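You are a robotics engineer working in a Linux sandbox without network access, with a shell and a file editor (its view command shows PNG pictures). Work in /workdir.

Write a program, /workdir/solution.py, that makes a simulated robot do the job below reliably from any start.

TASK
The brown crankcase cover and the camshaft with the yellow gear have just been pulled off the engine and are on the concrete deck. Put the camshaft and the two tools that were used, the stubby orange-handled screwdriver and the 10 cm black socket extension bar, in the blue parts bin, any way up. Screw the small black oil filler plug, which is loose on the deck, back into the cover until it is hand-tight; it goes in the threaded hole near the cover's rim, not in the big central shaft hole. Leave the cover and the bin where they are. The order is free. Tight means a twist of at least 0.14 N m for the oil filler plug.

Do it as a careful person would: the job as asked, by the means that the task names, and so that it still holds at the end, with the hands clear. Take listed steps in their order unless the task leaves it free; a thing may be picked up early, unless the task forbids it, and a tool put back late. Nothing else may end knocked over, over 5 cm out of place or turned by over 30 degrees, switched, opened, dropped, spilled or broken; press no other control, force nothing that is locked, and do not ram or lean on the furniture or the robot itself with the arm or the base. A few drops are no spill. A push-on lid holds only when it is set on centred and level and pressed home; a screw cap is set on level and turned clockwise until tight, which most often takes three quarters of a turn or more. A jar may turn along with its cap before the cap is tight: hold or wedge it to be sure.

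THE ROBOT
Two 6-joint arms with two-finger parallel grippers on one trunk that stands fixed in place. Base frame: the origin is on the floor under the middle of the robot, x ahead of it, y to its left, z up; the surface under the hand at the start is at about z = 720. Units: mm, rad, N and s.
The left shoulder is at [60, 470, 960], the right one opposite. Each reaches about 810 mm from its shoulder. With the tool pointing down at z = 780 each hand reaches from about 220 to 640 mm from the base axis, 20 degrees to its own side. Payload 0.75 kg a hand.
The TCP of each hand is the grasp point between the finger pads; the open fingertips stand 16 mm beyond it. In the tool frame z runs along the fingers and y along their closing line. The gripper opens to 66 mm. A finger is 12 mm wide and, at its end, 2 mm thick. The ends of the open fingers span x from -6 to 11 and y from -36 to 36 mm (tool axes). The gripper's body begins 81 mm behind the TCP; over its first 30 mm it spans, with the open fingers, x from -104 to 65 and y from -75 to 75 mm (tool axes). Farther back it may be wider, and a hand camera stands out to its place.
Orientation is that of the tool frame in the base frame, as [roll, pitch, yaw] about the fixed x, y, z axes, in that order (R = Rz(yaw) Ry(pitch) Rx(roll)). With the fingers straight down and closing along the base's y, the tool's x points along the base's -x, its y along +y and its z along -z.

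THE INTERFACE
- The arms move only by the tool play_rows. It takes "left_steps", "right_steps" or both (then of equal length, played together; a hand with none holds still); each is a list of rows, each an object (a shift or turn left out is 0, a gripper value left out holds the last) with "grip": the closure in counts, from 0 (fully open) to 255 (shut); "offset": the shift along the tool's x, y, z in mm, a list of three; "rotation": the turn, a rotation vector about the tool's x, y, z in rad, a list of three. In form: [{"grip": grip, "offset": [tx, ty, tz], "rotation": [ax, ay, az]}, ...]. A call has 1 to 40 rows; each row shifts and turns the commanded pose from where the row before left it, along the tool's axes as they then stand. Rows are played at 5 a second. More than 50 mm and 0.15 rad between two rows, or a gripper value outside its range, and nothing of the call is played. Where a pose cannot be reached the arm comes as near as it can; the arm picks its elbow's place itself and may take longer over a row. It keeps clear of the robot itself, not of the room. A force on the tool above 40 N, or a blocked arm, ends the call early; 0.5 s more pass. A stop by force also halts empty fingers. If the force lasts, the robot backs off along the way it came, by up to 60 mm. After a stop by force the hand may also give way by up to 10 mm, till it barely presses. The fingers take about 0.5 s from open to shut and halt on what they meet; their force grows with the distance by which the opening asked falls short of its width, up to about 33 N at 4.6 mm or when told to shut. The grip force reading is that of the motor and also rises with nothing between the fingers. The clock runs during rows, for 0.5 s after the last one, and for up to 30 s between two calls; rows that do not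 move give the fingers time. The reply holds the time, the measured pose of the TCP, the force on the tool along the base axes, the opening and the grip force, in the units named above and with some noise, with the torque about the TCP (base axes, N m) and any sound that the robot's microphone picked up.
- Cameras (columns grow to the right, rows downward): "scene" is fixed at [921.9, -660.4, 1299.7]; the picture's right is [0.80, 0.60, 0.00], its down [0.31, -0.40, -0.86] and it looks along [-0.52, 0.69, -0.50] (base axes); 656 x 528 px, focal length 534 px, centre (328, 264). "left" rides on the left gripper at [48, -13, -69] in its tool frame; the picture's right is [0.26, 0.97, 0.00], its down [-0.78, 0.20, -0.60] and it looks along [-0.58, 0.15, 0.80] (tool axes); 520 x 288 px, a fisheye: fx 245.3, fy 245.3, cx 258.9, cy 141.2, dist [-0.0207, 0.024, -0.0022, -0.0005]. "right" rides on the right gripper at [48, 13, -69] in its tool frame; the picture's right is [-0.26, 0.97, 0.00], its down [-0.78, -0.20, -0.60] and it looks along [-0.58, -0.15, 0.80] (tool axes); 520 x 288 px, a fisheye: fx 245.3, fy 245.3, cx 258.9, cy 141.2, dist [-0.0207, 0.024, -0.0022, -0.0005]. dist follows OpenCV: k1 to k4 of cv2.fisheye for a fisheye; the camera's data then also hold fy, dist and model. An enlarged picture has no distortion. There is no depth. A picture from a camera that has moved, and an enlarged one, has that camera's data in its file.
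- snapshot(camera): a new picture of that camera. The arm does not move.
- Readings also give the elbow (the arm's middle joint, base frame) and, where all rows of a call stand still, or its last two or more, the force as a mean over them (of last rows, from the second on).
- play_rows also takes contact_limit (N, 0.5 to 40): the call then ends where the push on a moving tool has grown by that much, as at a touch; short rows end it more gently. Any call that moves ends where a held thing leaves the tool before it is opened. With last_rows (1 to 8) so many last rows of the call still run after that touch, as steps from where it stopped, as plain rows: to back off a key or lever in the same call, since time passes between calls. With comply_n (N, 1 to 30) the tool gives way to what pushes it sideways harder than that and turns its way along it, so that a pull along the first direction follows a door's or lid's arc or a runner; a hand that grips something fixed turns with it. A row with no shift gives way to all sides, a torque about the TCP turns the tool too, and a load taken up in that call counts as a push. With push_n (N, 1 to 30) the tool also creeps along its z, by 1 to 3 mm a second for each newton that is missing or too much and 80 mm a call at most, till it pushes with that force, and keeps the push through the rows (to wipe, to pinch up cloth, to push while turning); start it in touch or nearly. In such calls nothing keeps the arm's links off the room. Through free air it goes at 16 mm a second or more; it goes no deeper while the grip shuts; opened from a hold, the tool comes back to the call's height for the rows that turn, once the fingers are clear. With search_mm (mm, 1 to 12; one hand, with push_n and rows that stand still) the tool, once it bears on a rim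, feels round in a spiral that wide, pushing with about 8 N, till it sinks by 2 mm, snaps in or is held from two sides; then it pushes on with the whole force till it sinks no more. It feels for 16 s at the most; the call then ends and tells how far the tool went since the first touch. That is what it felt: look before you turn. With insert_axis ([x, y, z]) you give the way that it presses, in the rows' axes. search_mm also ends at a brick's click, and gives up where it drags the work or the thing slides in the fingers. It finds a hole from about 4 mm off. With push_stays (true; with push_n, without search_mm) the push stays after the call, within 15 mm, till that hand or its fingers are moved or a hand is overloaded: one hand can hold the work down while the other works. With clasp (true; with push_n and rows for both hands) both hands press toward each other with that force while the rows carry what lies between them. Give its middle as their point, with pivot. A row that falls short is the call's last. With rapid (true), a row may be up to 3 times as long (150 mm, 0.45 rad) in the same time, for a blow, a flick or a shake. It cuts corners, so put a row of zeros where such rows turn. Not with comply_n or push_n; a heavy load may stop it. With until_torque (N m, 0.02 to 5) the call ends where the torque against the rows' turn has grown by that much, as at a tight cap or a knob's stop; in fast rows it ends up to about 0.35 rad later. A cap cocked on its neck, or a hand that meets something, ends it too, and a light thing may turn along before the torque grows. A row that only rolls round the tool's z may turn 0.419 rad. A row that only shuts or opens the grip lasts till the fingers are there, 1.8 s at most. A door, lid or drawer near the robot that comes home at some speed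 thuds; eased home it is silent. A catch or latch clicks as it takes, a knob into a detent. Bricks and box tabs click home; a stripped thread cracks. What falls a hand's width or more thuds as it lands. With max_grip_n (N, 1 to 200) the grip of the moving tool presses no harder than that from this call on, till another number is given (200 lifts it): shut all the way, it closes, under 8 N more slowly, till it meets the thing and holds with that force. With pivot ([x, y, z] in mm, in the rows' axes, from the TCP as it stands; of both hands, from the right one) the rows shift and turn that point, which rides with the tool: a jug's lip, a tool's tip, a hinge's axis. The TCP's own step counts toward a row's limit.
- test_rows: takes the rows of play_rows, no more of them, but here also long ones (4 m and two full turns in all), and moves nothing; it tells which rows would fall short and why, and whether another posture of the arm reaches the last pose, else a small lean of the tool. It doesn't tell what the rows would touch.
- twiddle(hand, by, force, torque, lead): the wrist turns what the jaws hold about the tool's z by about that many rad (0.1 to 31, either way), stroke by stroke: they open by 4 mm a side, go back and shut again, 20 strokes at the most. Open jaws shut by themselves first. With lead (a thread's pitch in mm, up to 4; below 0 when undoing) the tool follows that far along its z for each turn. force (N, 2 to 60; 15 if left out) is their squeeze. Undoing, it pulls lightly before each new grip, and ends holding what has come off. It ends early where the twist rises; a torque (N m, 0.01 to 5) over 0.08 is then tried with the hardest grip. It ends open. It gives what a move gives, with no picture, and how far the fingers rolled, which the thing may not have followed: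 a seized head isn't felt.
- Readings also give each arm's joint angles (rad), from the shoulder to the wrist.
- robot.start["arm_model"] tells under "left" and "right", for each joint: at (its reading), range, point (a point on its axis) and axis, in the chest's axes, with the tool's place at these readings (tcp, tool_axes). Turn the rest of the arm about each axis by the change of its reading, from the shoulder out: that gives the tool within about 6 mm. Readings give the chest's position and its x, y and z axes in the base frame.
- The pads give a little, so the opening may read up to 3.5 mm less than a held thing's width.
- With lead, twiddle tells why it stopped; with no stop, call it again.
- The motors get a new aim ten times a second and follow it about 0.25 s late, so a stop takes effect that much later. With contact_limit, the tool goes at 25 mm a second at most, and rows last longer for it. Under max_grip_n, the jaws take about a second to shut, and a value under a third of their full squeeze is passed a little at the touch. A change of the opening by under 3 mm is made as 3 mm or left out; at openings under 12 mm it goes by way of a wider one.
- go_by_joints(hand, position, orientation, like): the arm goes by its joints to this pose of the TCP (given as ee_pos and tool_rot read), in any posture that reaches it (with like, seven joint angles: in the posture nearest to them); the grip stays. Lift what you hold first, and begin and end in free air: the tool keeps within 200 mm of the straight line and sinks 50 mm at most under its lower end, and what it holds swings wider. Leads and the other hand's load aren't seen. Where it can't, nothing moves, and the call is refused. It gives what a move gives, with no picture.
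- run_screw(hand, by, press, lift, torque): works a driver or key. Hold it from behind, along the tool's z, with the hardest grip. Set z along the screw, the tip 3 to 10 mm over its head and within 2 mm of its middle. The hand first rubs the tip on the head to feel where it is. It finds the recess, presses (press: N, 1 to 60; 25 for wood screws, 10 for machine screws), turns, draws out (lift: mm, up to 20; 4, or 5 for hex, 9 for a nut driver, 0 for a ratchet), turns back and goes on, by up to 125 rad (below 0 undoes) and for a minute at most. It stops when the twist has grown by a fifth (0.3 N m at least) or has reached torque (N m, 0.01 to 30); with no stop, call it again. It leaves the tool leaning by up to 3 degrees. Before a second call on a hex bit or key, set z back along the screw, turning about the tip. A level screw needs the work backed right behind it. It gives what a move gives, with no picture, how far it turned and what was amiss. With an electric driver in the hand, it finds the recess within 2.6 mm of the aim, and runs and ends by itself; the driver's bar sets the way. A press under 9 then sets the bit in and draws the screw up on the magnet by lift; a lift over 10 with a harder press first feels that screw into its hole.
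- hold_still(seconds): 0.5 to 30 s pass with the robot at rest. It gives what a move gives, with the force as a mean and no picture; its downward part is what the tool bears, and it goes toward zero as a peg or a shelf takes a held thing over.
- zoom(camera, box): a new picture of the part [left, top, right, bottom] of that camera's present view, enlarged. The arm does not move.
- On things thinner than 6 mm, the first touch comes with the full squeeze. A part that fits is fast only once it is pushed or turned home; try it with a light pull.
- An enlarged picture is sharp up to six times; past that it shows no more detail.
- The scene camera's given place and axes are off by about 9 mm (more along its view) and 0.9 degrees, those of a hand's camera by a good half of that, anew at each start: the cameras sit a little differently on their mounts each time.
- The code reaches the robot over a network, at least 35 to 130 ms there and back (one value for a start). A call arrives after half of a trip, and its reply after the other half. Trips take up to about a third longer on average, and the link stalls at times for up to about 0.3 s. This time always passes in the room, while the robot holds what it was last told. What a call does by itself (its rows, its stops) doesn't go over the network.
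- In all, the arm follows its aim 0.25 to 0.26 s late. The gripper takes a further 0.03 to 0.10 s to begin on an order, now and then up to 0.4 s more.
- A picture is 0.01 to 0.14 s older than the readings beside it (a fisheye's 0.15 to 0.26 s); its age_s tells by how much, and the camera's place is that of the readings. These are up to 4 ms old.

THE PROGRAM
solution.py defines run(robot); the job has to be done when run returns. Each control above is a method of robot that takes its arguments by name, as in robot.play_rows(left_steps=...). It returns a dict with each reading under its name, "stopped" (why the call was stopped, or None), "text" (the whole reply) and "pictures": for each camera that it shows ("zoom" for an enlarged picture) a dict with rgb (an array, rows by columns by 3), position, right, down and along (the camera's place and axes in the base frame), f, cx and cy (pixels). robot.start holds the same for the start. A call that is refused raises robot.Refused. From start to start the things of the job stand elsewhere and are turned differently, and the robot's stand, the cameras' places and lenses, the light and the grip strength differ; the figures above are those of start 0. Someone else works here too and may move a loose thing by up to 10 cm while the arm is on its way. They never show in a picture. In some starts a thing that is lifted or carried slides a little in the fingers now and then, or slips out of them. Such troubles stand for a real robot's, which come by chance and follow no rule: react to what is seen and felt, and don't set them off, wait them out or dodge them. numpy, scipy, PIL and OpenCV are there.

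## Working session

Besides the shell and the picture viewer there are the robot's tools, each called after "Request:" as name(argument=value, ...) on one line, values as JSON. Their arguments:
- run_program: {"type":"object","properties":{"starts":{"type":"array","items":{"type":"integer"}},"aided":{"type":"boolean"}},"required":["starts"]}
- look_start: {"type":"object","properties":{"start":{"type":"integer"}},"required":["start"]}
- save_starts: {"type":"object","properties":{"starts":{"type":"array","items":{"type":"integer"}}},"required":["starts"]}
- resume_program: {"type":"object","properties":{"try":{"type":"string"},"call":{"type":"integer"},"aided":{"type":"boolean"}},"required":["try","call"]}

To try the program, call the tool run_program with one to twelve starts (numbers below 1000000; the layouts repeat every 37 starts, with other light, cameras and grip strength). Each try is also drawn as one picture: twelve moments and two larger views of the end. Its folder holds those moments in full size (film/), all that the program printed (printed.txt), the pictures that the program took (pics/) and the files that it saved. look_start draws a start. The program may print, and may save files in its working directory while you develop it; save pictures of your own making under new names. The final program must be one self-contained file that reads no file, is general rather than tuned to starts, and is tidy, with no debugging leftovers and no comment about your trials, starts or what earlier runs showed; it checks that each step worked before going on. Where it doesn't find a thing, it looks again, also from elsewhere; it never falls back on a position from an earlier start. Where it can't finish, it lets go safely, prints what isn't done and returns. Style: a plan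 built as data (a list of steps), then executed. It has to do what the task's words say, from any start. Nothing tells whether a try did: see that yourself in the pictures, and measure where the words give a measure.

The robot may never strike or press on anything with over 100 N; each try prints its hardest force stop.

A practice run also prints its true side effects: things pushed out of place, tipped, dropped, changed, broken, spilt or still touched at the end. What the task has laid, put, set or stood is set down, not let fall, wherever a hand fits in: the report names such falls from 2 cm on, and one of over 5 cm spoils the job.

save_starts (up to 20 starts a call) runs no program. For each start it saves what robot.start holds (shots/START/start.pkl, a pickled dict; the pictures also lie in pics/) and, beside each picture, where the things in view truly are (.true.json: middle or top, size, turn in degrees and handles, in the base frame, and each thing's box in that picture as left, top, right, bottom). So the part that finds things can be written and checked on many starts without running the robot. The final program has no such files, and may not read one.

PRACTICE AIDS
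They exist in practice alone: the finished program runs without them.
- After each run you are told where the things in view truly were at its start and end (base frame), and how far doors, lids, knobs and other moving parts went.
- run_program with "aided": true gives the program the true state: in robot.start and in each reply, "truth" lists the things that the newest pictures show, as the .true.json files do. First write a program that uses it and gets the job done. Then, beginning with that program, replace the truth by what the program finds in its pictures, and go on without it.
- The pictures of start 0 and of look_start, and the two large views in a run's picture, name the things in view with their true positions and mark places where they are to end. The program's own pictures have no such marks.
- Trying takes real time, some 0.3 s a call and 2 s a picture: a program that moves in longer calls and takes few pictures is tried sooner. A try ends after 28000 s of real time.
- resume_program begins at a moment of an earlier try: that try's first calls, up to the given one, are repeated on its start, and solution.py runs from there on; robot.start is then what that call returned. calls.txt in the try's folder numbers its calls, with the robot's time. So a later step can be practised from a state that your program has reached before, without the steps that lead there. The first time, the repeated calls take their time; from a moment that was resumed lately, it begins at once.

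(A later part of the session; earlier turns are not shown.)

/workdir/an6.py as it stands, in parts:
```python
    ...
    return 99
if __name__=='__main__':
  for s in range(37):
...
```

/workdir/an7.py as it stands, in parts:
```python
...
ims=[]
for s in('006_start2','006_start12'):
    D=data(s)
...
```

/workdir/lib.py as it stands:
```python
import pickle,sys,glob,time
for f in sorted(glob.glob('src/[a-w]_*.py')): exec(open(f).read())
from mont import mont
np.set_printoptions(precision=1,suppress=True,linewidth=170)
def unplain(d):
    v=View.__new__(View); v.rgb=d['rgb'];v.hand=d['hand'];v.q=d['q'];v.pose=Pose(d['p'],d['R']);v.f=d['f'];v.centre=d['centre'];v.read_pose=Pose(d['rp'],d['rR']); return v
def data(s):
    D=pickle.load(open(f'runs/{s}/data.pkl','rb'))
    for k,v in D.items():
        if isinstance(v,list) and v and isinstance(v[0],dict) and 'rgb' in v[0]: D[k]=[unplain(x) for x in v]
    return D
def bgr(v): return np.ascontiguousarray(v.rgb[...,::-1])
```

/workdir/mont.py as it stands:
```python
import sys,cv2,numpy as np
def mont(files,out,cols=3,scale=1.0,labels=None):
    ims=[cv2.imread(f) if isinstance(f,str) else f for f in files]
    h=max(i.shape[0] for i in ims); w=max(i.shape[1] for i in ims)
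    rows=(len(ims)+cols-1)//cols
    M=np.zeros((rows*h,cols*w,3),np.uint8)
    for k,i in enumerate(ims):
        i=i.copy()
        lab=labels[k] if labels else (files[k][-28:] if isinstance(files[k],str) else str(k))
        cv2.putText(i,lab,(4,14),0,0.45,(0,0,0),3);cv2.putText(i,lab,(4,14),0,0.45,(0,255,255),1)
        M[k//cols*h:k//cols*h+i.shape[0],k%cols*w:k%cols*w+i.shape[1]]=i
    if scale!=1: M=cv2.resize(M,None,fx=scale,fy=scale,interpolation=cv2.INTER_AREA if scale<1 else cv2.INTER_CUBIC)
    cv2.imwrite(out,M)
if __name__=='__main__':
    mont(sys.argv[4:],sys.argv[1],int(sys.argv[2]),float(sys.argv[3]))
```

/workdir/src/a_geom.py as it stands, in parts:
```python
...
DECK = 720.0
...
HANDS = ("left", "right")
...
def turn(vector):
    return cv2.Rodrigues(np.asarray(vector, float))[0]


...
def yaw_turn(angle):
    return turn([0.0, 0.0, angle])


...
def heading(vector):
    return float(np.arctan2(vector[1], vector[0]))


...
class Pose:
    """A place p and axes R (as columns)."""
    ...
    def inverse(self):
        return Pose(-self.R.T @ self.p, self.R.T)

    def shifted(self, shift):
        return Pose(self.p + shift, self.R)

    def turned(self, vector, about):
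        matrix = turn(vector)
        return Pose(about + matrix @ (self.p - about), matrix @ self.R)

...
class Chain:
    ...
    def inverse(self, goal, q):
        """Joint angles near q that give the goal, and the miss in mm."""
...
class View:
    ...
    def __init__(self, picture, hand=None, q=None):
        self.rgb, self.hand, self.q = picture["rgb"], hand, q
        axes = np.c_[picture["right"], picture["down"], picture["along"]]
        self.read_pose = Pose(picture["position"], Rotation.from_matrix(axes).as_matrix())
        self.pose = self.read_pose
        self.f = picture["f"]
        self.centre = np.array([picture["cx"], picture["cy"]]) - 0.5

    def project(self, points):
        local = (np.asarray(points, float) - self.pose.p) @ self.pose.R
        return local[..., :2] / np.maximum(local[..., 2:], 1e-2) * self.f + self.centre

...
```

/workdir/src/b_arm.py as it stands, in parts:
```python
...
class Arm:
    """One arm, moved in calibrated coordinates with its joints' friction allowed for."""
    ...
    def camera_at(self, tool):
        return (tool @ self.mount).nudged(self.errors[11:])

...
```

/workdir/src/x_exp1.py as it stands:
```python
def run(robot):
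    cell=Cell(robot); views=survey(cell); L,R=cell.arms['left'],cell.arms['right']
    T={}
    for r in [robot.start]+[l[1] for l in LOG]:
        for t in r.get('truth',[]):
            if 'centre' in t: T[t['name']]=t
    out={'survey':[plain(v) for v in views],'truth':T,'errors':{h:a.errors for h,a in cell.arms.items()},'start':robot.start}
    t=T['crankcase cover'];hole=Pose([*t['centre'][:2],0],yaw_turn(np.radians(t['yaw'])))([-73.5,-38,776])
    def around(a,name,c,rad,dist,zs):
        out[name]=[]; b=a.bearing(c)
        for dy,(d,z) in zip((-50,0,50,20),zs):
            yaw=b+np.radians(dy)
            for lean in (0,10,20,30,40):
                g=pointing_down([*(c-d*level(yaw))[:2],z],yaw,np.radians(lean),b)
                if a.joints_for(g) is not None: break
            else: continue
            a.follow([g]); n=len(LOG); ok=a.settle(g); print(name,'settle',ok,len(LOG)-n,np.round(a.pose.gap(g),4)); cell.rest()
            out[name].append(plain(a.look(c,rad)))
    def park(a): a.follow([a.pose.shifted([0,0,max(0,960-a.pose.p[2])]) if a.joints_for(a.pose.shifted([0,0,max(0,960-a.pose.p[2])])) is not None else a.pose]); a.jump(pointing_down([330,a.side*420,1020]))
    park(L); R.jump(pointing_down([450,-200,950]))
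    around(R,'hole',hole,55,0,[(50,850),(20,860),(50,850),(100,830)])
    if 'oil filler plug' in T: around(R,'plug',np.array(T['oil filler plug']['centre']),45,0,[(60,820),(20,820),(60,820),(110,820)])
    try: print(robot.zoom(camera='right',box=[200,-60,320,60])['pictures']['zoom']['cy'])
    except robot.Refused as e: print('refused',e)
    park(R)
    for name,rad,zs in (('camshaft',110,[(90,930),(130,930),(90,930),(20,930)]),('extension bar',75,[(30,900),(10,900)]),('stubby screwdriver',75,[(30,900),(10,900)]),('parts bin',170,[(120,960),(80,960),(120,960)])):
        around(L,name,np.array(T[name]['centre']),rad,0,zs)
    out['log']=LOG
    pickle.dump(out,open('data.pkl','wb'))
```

View /workdir/v/a.png

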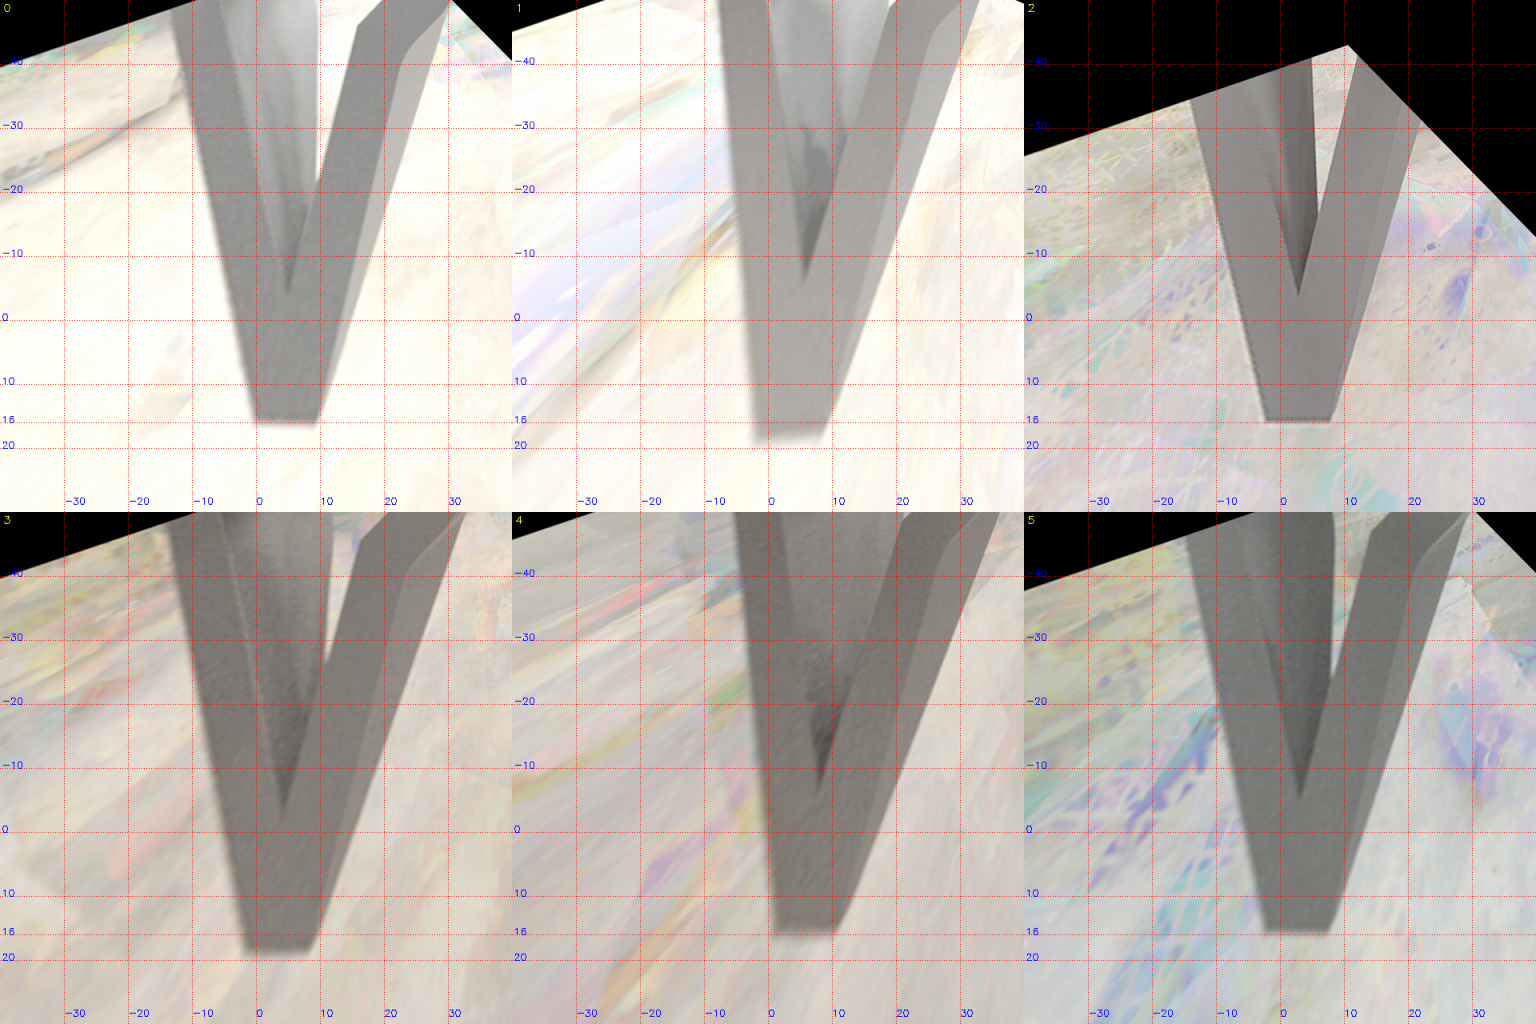

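```bash
cd /workdir
cat > src/c_vision.py <<'E'


# ---------------------------------------------------------------- outlines

def disc(radius, z, x=0.0, y=0.0, corners=32):
    angles = np.linspace(0, 2 * np.pi, corners, endpoint=False)
    return np.c_[x + radius * np.cos(angles), y + radius * np.sin(angles), np.full(corners, z)]


def rod(radius, low, high, end_radius=None):
    return np.vstack([disc(radius, low), disc(end_radius or radius, high)])


def block(xs, ys, zs):
    return np.array(list(itertools.product(xs, ys, zs)), float)


def fingers(opening):
    """Convex parts that enclose both fingers, in the tool frame."""
    half = opening / 2
    tip = np.vstack([block((-3.5, 8.5), (half - 0.5, half + 3), (16.5,)),
                     block((-17, 24), (half, half + 19), (-46,))])
    root = block((-22, 29), (half, half + 22), (-46, -82))
    return [part * (1, side, 1) for part in (tip, root) for side in (1, -1)]


def ramp(values, low, high):
    return np.clip((values - low) / (high - low), 0, 1)


def tint(view, name):
    """How strongly each pixel of the view shows the named colour."""
    if name not in view.tints:
        r, g, b = cv2.GaussianBlur(view.rgb.astype(np.float32), (0, 0), 0.7).transpose(2, 0, 1)
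        brightest = np.maximum(np.maximum(r, g), b)
        if name == "blue":
            image = ramp((b - r) / (b + r + 25), 0.09, 0.24)
        elif name == "yellow":
            image = ramp((np.minimum(r, 1.25 * g) - b) / (r + 15), 0.42, 0.62)
        elif name == "orange":
            image = ramp((r - np.maximum(g, 1.15 * b)) / (r + g + 25), 0.17, 0.33)
        else:
            image = np.log(265 / (brightest + 10))
        view.tints[name] = image.astype(np.float32)
    return view.tints[name]


def draw_parts(view, parts):
    mask = np.zeros(view.rgb.shape[:2], np.uint8)
    for part in parts:
        ahead = part[(part - view.pose.p) @ view.pose.R[:, 2] > 1]
        if len(ahead) > 2:
            corners = np.clip(view.project(ahead), -2e4, 2e4).round().astype(np.int32)
            cv2.fillConvexPoly(mask, cv2.convexHull(corners), 1)
    return mask


def pick_pixels(image, pixels, method=cv2.INTER_LINEAR):
    pixels = np.clip(pixels, -1e4, 1e4).astype(np.float32).reshape(len(pixels), -1, 2)
    return cv2.remap(image, pixels[..., 0], pixels[..., 1], method, borderMode=cv2.BORDER_REPLICATE)


def outline(view, parts, pose, count=120):
    """Points (in the thing's frame) on the visible outline, with outward normals in the picture."""
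    hulls = []
    for part in parts:
        if np.min((pose(part) - view.pose.p) @ view.pose.R[:, 2]) < 10:
            return np.zeros((0, 3)), np.zeros((0, 2))
        pixels = view.project(pose(part))
        order = cv2.convexHull(pixels.astype(np.float32), returnPoints=False)[:, 0]
        edges = np.roll(pixels[order], -1, 0) - pixels[order]
        lengths = np.maximum(np.linalg.norm(edges, axis=1), 1e-6)
        hulls.append((part[order], pixels[order], edges[:, ::-1] * (1, -1) / lengths[:, None], lengths))
    spacing = max(1.5, sum(hull[3].sum() for hull in hulls) / (1.5 * count))
    points, normals = [], []
    for hull in hulls:
        corners, _, outward, lengths = hull
        marks = np.r_[0, np.cumsum(lengths)]
        along = np.arange(spacing / 2, marks[-1], spacing)
        edge = np.searchsorted(marks, along) - 1
        share = ((along - marks[edge]) / lengths[edge])[:, None]
        own = corners[edge] * (1 - share) + np.roll(corners, -1, 0)[edge] * share
        pixels = view.project(pose(own))
        keep = np.all((pixels > 2) & (pixels < np.subtract(view.rgb.shape[1::-1], 3)), 1)
        beyond = pixels + 1.5 * outward[edge]
        for other in hulls:
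            if other is not hull:
                keep &= (beyond @ other[2].T - (other[1] * other[2]).sum(1)).max(1) > 0
        if keep.any():
            keep &= pick_pixels(view.clear, pixels, cv2.INTER_NEAREST)[:, 0] > 0
        points.append(own[keep])
        normals.append(outward[edge][keep])
    return np.vstack(points), np.vstack(normals)


def edges_near(view, colour, pixels, normals, reach):
    """Offset along each normal to the likeliest place where the colour ends, and its strength."""
    steps = np.linspace(-reach, reach, 41)
    gap = max(1.2, reach / 8)
    line = pixels[:, None] + steps[:, None] * normals[:, None]
    image, side = tint(view, colour), gap * normals[:, None]
    drop = pick_pixels(image, line - side) - pick_pixels(image, line + side)
    drop *= pick_pixels(view.clear, line - side, cv2.INTER_NEAREST)
    best = np.argmax(drop * np.exp(-0.7 * (steps / reach) ** 2), 1)
    strength = drop[np.arange(len(drop)), best]
    near = np.abs(steps - steps[best][:, None]) <= 1.5 * gap
    weights = near * np.maximum(drop - 0.6 * strength[:, None], 0) + 1e-9
    return (weights * steps).sum(1) / weights.sum(1), strength


def fit_outline(views, layers, pose, spread, reach):
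    """Fit a thing's pose to its outline in the views.

    layers: (colour, convex parts) pairs. spread: how far the pose may change, along and about
    the base axes. reach: first search range in mm. Returns the pose and the share of the
    outline that was found (0 if too little of it is in view).
    """
    start, spread, x, share = pose, np.asarray(spread, float), np.zeros(6), 0.0
    reaches = np.geomspace(reach, 1.5, int(np.log(reach) / 0.3) + 2)

    def moved(values):
        return start.turned(values[3:] * spread[3:], start.p).shifted(values[:3] * spread[:3])

    for reach in np.r_[reaches[0], reaches, reaches[-1]]:
        pose, rows, misses, weights, found = moved(x), [], [], [], []
        trials = [moved(x + 1e-3 * step) for step in np.eye(6)]
        for view, (colour, parts) in itertools.product(views, layers):
            points, normals = outline(view, parts, pose)
            if len(points) < 4:
                continue
            pixels = view.project(pose(points))
            scale = view.f / np.mean((pose(points) - view.pose.p) @ view.pose.R[:, 2])
            offset, strength = edges_near(view, colour, pixels, normals, max(3.5, reach * scale))
            noise = max(0.6, 0.3 * reach * scale)
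            rows.append(np.transpose([((view.project(trial(points)) - pixels) * normals).sum(1)
                                      for trial in trials]) / (1e-3 * noise))
            misses.append(offset / noise)
            weights.append(ramp(strength, 0.1, 0.45) / (1 + misses[-1] ** 2))
            found.append((strength > 0.2) & (np.abs(offset) < max(1.5, 1.2 * scale)))
        if sum(map(len, rows)) < 20:
            return start, 0.0
        J, misses, weights = np.vstack(rows), np.concatenate(misses), np.concatenate(weights)
        x = x + np.linalg.solve((J.T * weights) @ J + np.eye(6), J.T @ (weights * misses) - x)
        share = np.concatenate(found).mean()
    return moved(x), share
E
python3 - <<'E'
s=open('src/a_geom.py').read()
s=s.replace('''        self.centre = np.array([picture["cx"], picture["cy"]]) - 0.5
''','''        self.centre = np.array([picture["cx"], picture["cy"]]) - 0.5
        self.clear = np.ones(self.rgb.shape[:2], np.uint8)
        self.tints = {}
''')
open('src/a_geom.py','w').write(s)
s=open('lib.py').read()
s=s.replace("; return v\n","; v.tints={}; v.clear=d.get('clear',np.ones(v.rgb.shape[:2],np.uint8)); return v\n",1)
s=s.replace("    return D\n",'''    if 'start' in D:
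        class R: start=D['start']
        class C: robot=R; state=R.start
        D['arms']={h:Arm(C,h) for h in HANDS}
        for h,a in D['arms'].items(): a.errors=D['errors'][h]
        for k,V in D.items():
            if isinstance(V,list) and V and isinstance(V[0],View):
                for v in V:
                    if v.clear.all() and v.hand:
                        a=D['arms'][v.hand]; tool=v.pose@a.camera_at(Pose([0,0,0])).inverse()
                        v.clear=1-cv2.dilate(draw_parts(v,[tool(p) for p in fingers(66)]),np.ones((5,5)))
    return D
def show(v,layers,pose,im=None,col=(0,255,0)):
    if im is None:
        im=bgr(v).copy(); im[(v.clear==0)&(np.indices(v.clear.shape).sum(0)%6==0)]=(255,0,255)
    for c,parts in layers:
        P,n=outline(v,parts,pose,200)
        for u in v.project(pose(P)): cv2.circle(im,tuple(int(round(x)) for x in u),0,col,-1)
    return im
''')
open('lib.py','w').write(s)
E
cat > an8.py <<'E'
exec(open('lib.py').read())
def fitshape(sets,make,p0,spread,names,reach=(4,3,2,1.5,1.5)):
    p=np.array(p0,float); poses=[s[1] for s in sets]
    for r in reach:
        A=[];b=[];W=[];n=len(p)+6*len(sets)
        for k,(V,_) in enumerate(sets):
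            poses[k],sh=fit_outline(V,make(p),poses[k],spread,max(r,1.6)); pose=poses[k]
            for v in V:
                for li,(c,parts) in enumerate(make(p)):
                    P,N=outline(v,parts,pose,200)
                    if len(P)<4: continue
                    u=v.project(pose(P)); sc=v.f/np.mean((pose(P)-v.pose.p)@v.pose.R[:,2])
                    off,st=edges_near(v,c,u,N,max(3.5,r*sc))
                    # motion of outline points with shape parameters: via support change of nearest vertices
                    allv=np.vstack(parts); from scipy.spatial import cKDTree
                    ii=np.zeros((len(P),2),int);ww=np.zeros(len(P))
                    o=0;best=np.full(len(P),1e9)
                    for part in parts:
                        h=cv2.convexHull(v.project(pose(part)).astype(np.float32),returnPoints=False)[:,0]
                        for a_,b_ in zip(h,np.roll(h,-1)):
                            e=part[b_]-part[a_]; t=np.clip((P-part[a_])@e/max(e@e,1e-9),0,1); d=np.linalg.norm(part[a_]+t[:,None]*e-P,axis=1)
                            m=d<best;best[m]=d[m];ii[m]=(o+a_,o+b_);ww[m]=t[m]
                        o+=len(part)
                    J=np.zeros((len(P),n))
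                    for j in range(len(p)):
                        d=np.vstack(make(p+0.01*np.eye(len(p))[j])[li][1])-allv
                        J[:,j]=((v.project(pose(P+d[ii[:,0]]*(1-ww[:,None])+d[ii[:,1]]*ww[:,None]))-u)*N).sum(1)/0.01
                    for j in range(6):
                        x=np.eye(6)[j]*1e-3*np.array(spread)
                        J[:,len(p)+6*k+j]=((v.project(pose.turned(x[3:],pose.p).shifted(x[:3])(P))-u)*N).sum(1)/1e-3
                    A.append(J);b.append(off);W.append(ramp(st,.1,.45)/(1+(off/max(.7,.3*r*sc))**2))
            if r==reach[-1]: print('  share',round(sh,2),pose.p,round(np.degrees(heading(pose.R[:,0])),1))
        A=np.vstack(A);b=np.concatenate(b);W=np.concatenate(W)
        x=np.linalg.solve((A.T*W)@A+np.eye(n)*1,A.T@(W*b)); p+=x[:len(p)]
    print(dict(zip(names.split(),p.round(1).tolist()))); return p,poses
Ds=[data('006_start2'),data('006_start12')]
FL=[30,30,1e-3,1e-6,1e-6,0.5]
def start(D,name,make,p,key,yaws=None,tilt=np.eye(3),z=DECK,reach=14,off=(0,0,0)):
    t=D['truth'][name]; best=None
    for y in yaws or [0]:
        P=Pose([*t['centre'][:2],z],yaw_turn(np.radians(t['yaw']+y)))@Pose(off,tilt)
        r=fit_outline(D[key],make(np.array(p,float)),P,FL,reach)
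        if best is None or r[1]>best[1]: best=r
    return D[key],best[0]
if __name__=='__main__':
    ims=[]
    def tab(w,t,z0,z1,c=1.2): return np.vstack([block((-w+c,w-c),(-t,t),(z0,z1-c)),block((-w,w),(-t+c,t-c),(z0,z1-c)),block((-w+c,w-c),(-t+c,t-c),(z1,))])
    mk=lambda p:[('dark',[rod(p[0],0,p[1]),rod(p[2],p[1],p[3]),tab(p[4],p[5],p[3],p[6])])]; p0=[8,12,14.5,17,14,3.3,37]
    S=[start(D,'oil filler plug',mk,p0,'plug') for D in Ds]
    p,P=fitshape(S,mk,p0,FL,'shank_r fl_z0 fl_r fl_z1 tab_w tab_t top'); ims+=[show(v,mk(p),P[0]) for v in S[0][0][2:]]
    mk=lambda p:[('yellow',[rod(p[0],p[1],p[2]),rod(p[3],p[4],p[1])])]; p0=[42,105,117,10.5,20]
    S=[start(D,'camshaft',mk,p0,'camshaft') for D in Ds]
    p,P=fitshape(S,mk,p0,FL,'gear_r z0 z1 shaft_r z'); ims+=[show(v,mk(p),P[0]) for v in S[0][0][1:2]]
    LIE=turn([0,np.pi/2,0]); FZ=[30,30,3,1e-6,1e-6,0.5]
    mk=lambda p:[('orange',[rod(p[0],p[1],25)]),('dark',[rod(p[0],-p[2],-p[2]+0.1)])][:1]; p0=[14,-25,47]
    S=[start(D,'stubby screwdriver',mk,p0,'stubby screwdriver',[0,180],LIE,DECK+14) for D in Ds]
    p,P=fitshape(S,mk,p0,FL,'r z0 end'); 
    full=[('',[rod(14,-47,25),rod(3,25,60)])]; ims+=[show(S[0][0][0],full,P[0])]
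    mk=lambda p:[('dark',[rod(p[0],p[1],p[2]),rod(p[0],p[2],p[3],p[4]),rod(p[4],p[3],50)])]; p0=[5.5,-38,25,38,9]
    S=[start(D,'extension bar',mk,p0,'extension bar',[38,-38,142,-142],LIE,DECK+8) for D in Ds]
    p,P=fitshape(S,mk,p0,FL,'r z0 cone0 cone1 R'); ims+=[show(v,mk(p),P[0]) for v in S[0][0][:1]]
    def mkb(p):
        w,l,h,f,W,L=p
        def wall(x0,x1,y0,y1,top): 
            s=(top/h); 
            return np.vstack([block((x0*w,x1*w),(y0*l,y1*l),(0,)),block((x0*(w+(W-w)*s),x1*(w+(W-w)*s)),(y0*(l+(L-l)*s),y1*(l+(L-l)*s)),(top,))])
        return [('blue',[wall(-1,1,-1,1,f),wall(-1,-.93,-1,1,h),wall(.93,1,-1,1,h),wall(-1,1,.97,1,h)])]
    p0=[72,115,125,65,74,117]
    for D in Ds: D['b']=D['parts bin']+[v for v in D['survey'] if v.hand=='left']
    S=[start(D,'parts bin',mkb,p0,'b') for D in Ds]
    p,P=fitshape(S,mkb,p0,FL,'w l h front W L'); ims+=[show(v,mkb(p),P[0]) for v in S[0][0][:3]]
    for D in Ds: print({k:(t['centre'],t['yaw']) for k,t in D['truth'].items() if k in('camshaft','parts bin','oil filler plug','extension bar','stubby screwdriver')})
    mont(ims,'v/a.png',4,0.95)
E
python3 an8.py
```

```text
  share 0.96 [ 548.7 -187.9  720. ] -0.3
  share 0.98 [ 603.  -286.7  720. ] 0.4
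  share 0.95 [ 548.7 -187.9  720. ] -0.3
  share 0.98 [ 603.  -286.7  720. ] 0.4
{'shank_r': 8.9, 'fl_z0': 11.8, 'fl_r': 14.1, 'fl_z1': 16.7, 'tab_w': 13.0, 'tab_t': 2.9, 'top': 36.6}
  share 0.76 [387.  206.7 720. ] 176.5
  share 0.77 [425.7 168.2 720. ] 141.1
  share 0.77 [387.1 206.6 720. ] 176.6
  share 0.77 [425.8 168.1 720. ] 140.8
{'gear_r': 43.8, 'z0': 103.6, 'z1': 111.3, 'shaft_r': 9.7, 'z': 21.2}
  share 0.88 [344.7 405.4 734. ] -98.0
  share 1.0 [299.7 285.  734. ] -123.1
  share 0.88 [344.7 405.4 734. ] -93.0
  share 1.0 [299.7 285.  734. ] -120.3
{'r': 13.4, 'z0': -24.8, 'end': 47.0}
  share 0.99 [264.7  81.  728. ] -172.9
  share 0.99 [304.8  -2.3 728. ] -167.4
  share 0.99 [264.7  81.1 728. ] -126.5
  share 0.99 [304.8  -2.3 728. ] -166.8
{'r': 4.8, 'z0': -32.4, 'cone0': 23.5, 'cone1': 37.8, 'R': 8.2}
  share 0.75 [569.5 379.7 720. ] 74.7
  share 0.84 [606.6 204.7 720. ] -162.4
  share 0.75 [569.4 379.7 720. ] 74.7
  share 0.85 [606.6 204.7 720. ] -162.5
{'w': 70.9, 'l': 112.3, 'h': 124.7, 'front': 70.3, 'W': 74.0, 'L': 116.7}
{'camshaft': ([390.0, 205.0, 793.0], 170.0), 'stubby screwdriver': ([348.0, 397.0, 734.0], -91.0), 'parts bin': ([573.0, 378.0, 782.0], 74.0), 'extension bar': ([272.0, 77.0, 729.0], 110.0), 'oil filler plug': ([550.0, -190.0, 738.0], 0.0)}
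{'camshaft': ([424.0, 166.0, 793.0], 142.0), 'stubby screwdriver': ([304.0, 287.0, 734.0], 32.0), 'parts bin': ([605.0, 201.0, 782.0], -163.0), 'extension bar': ([307.0, -2.0, 729.0], 163.0), 'oil filler plug': ([600.0, -290.0, 738.0], 0.0)}
```

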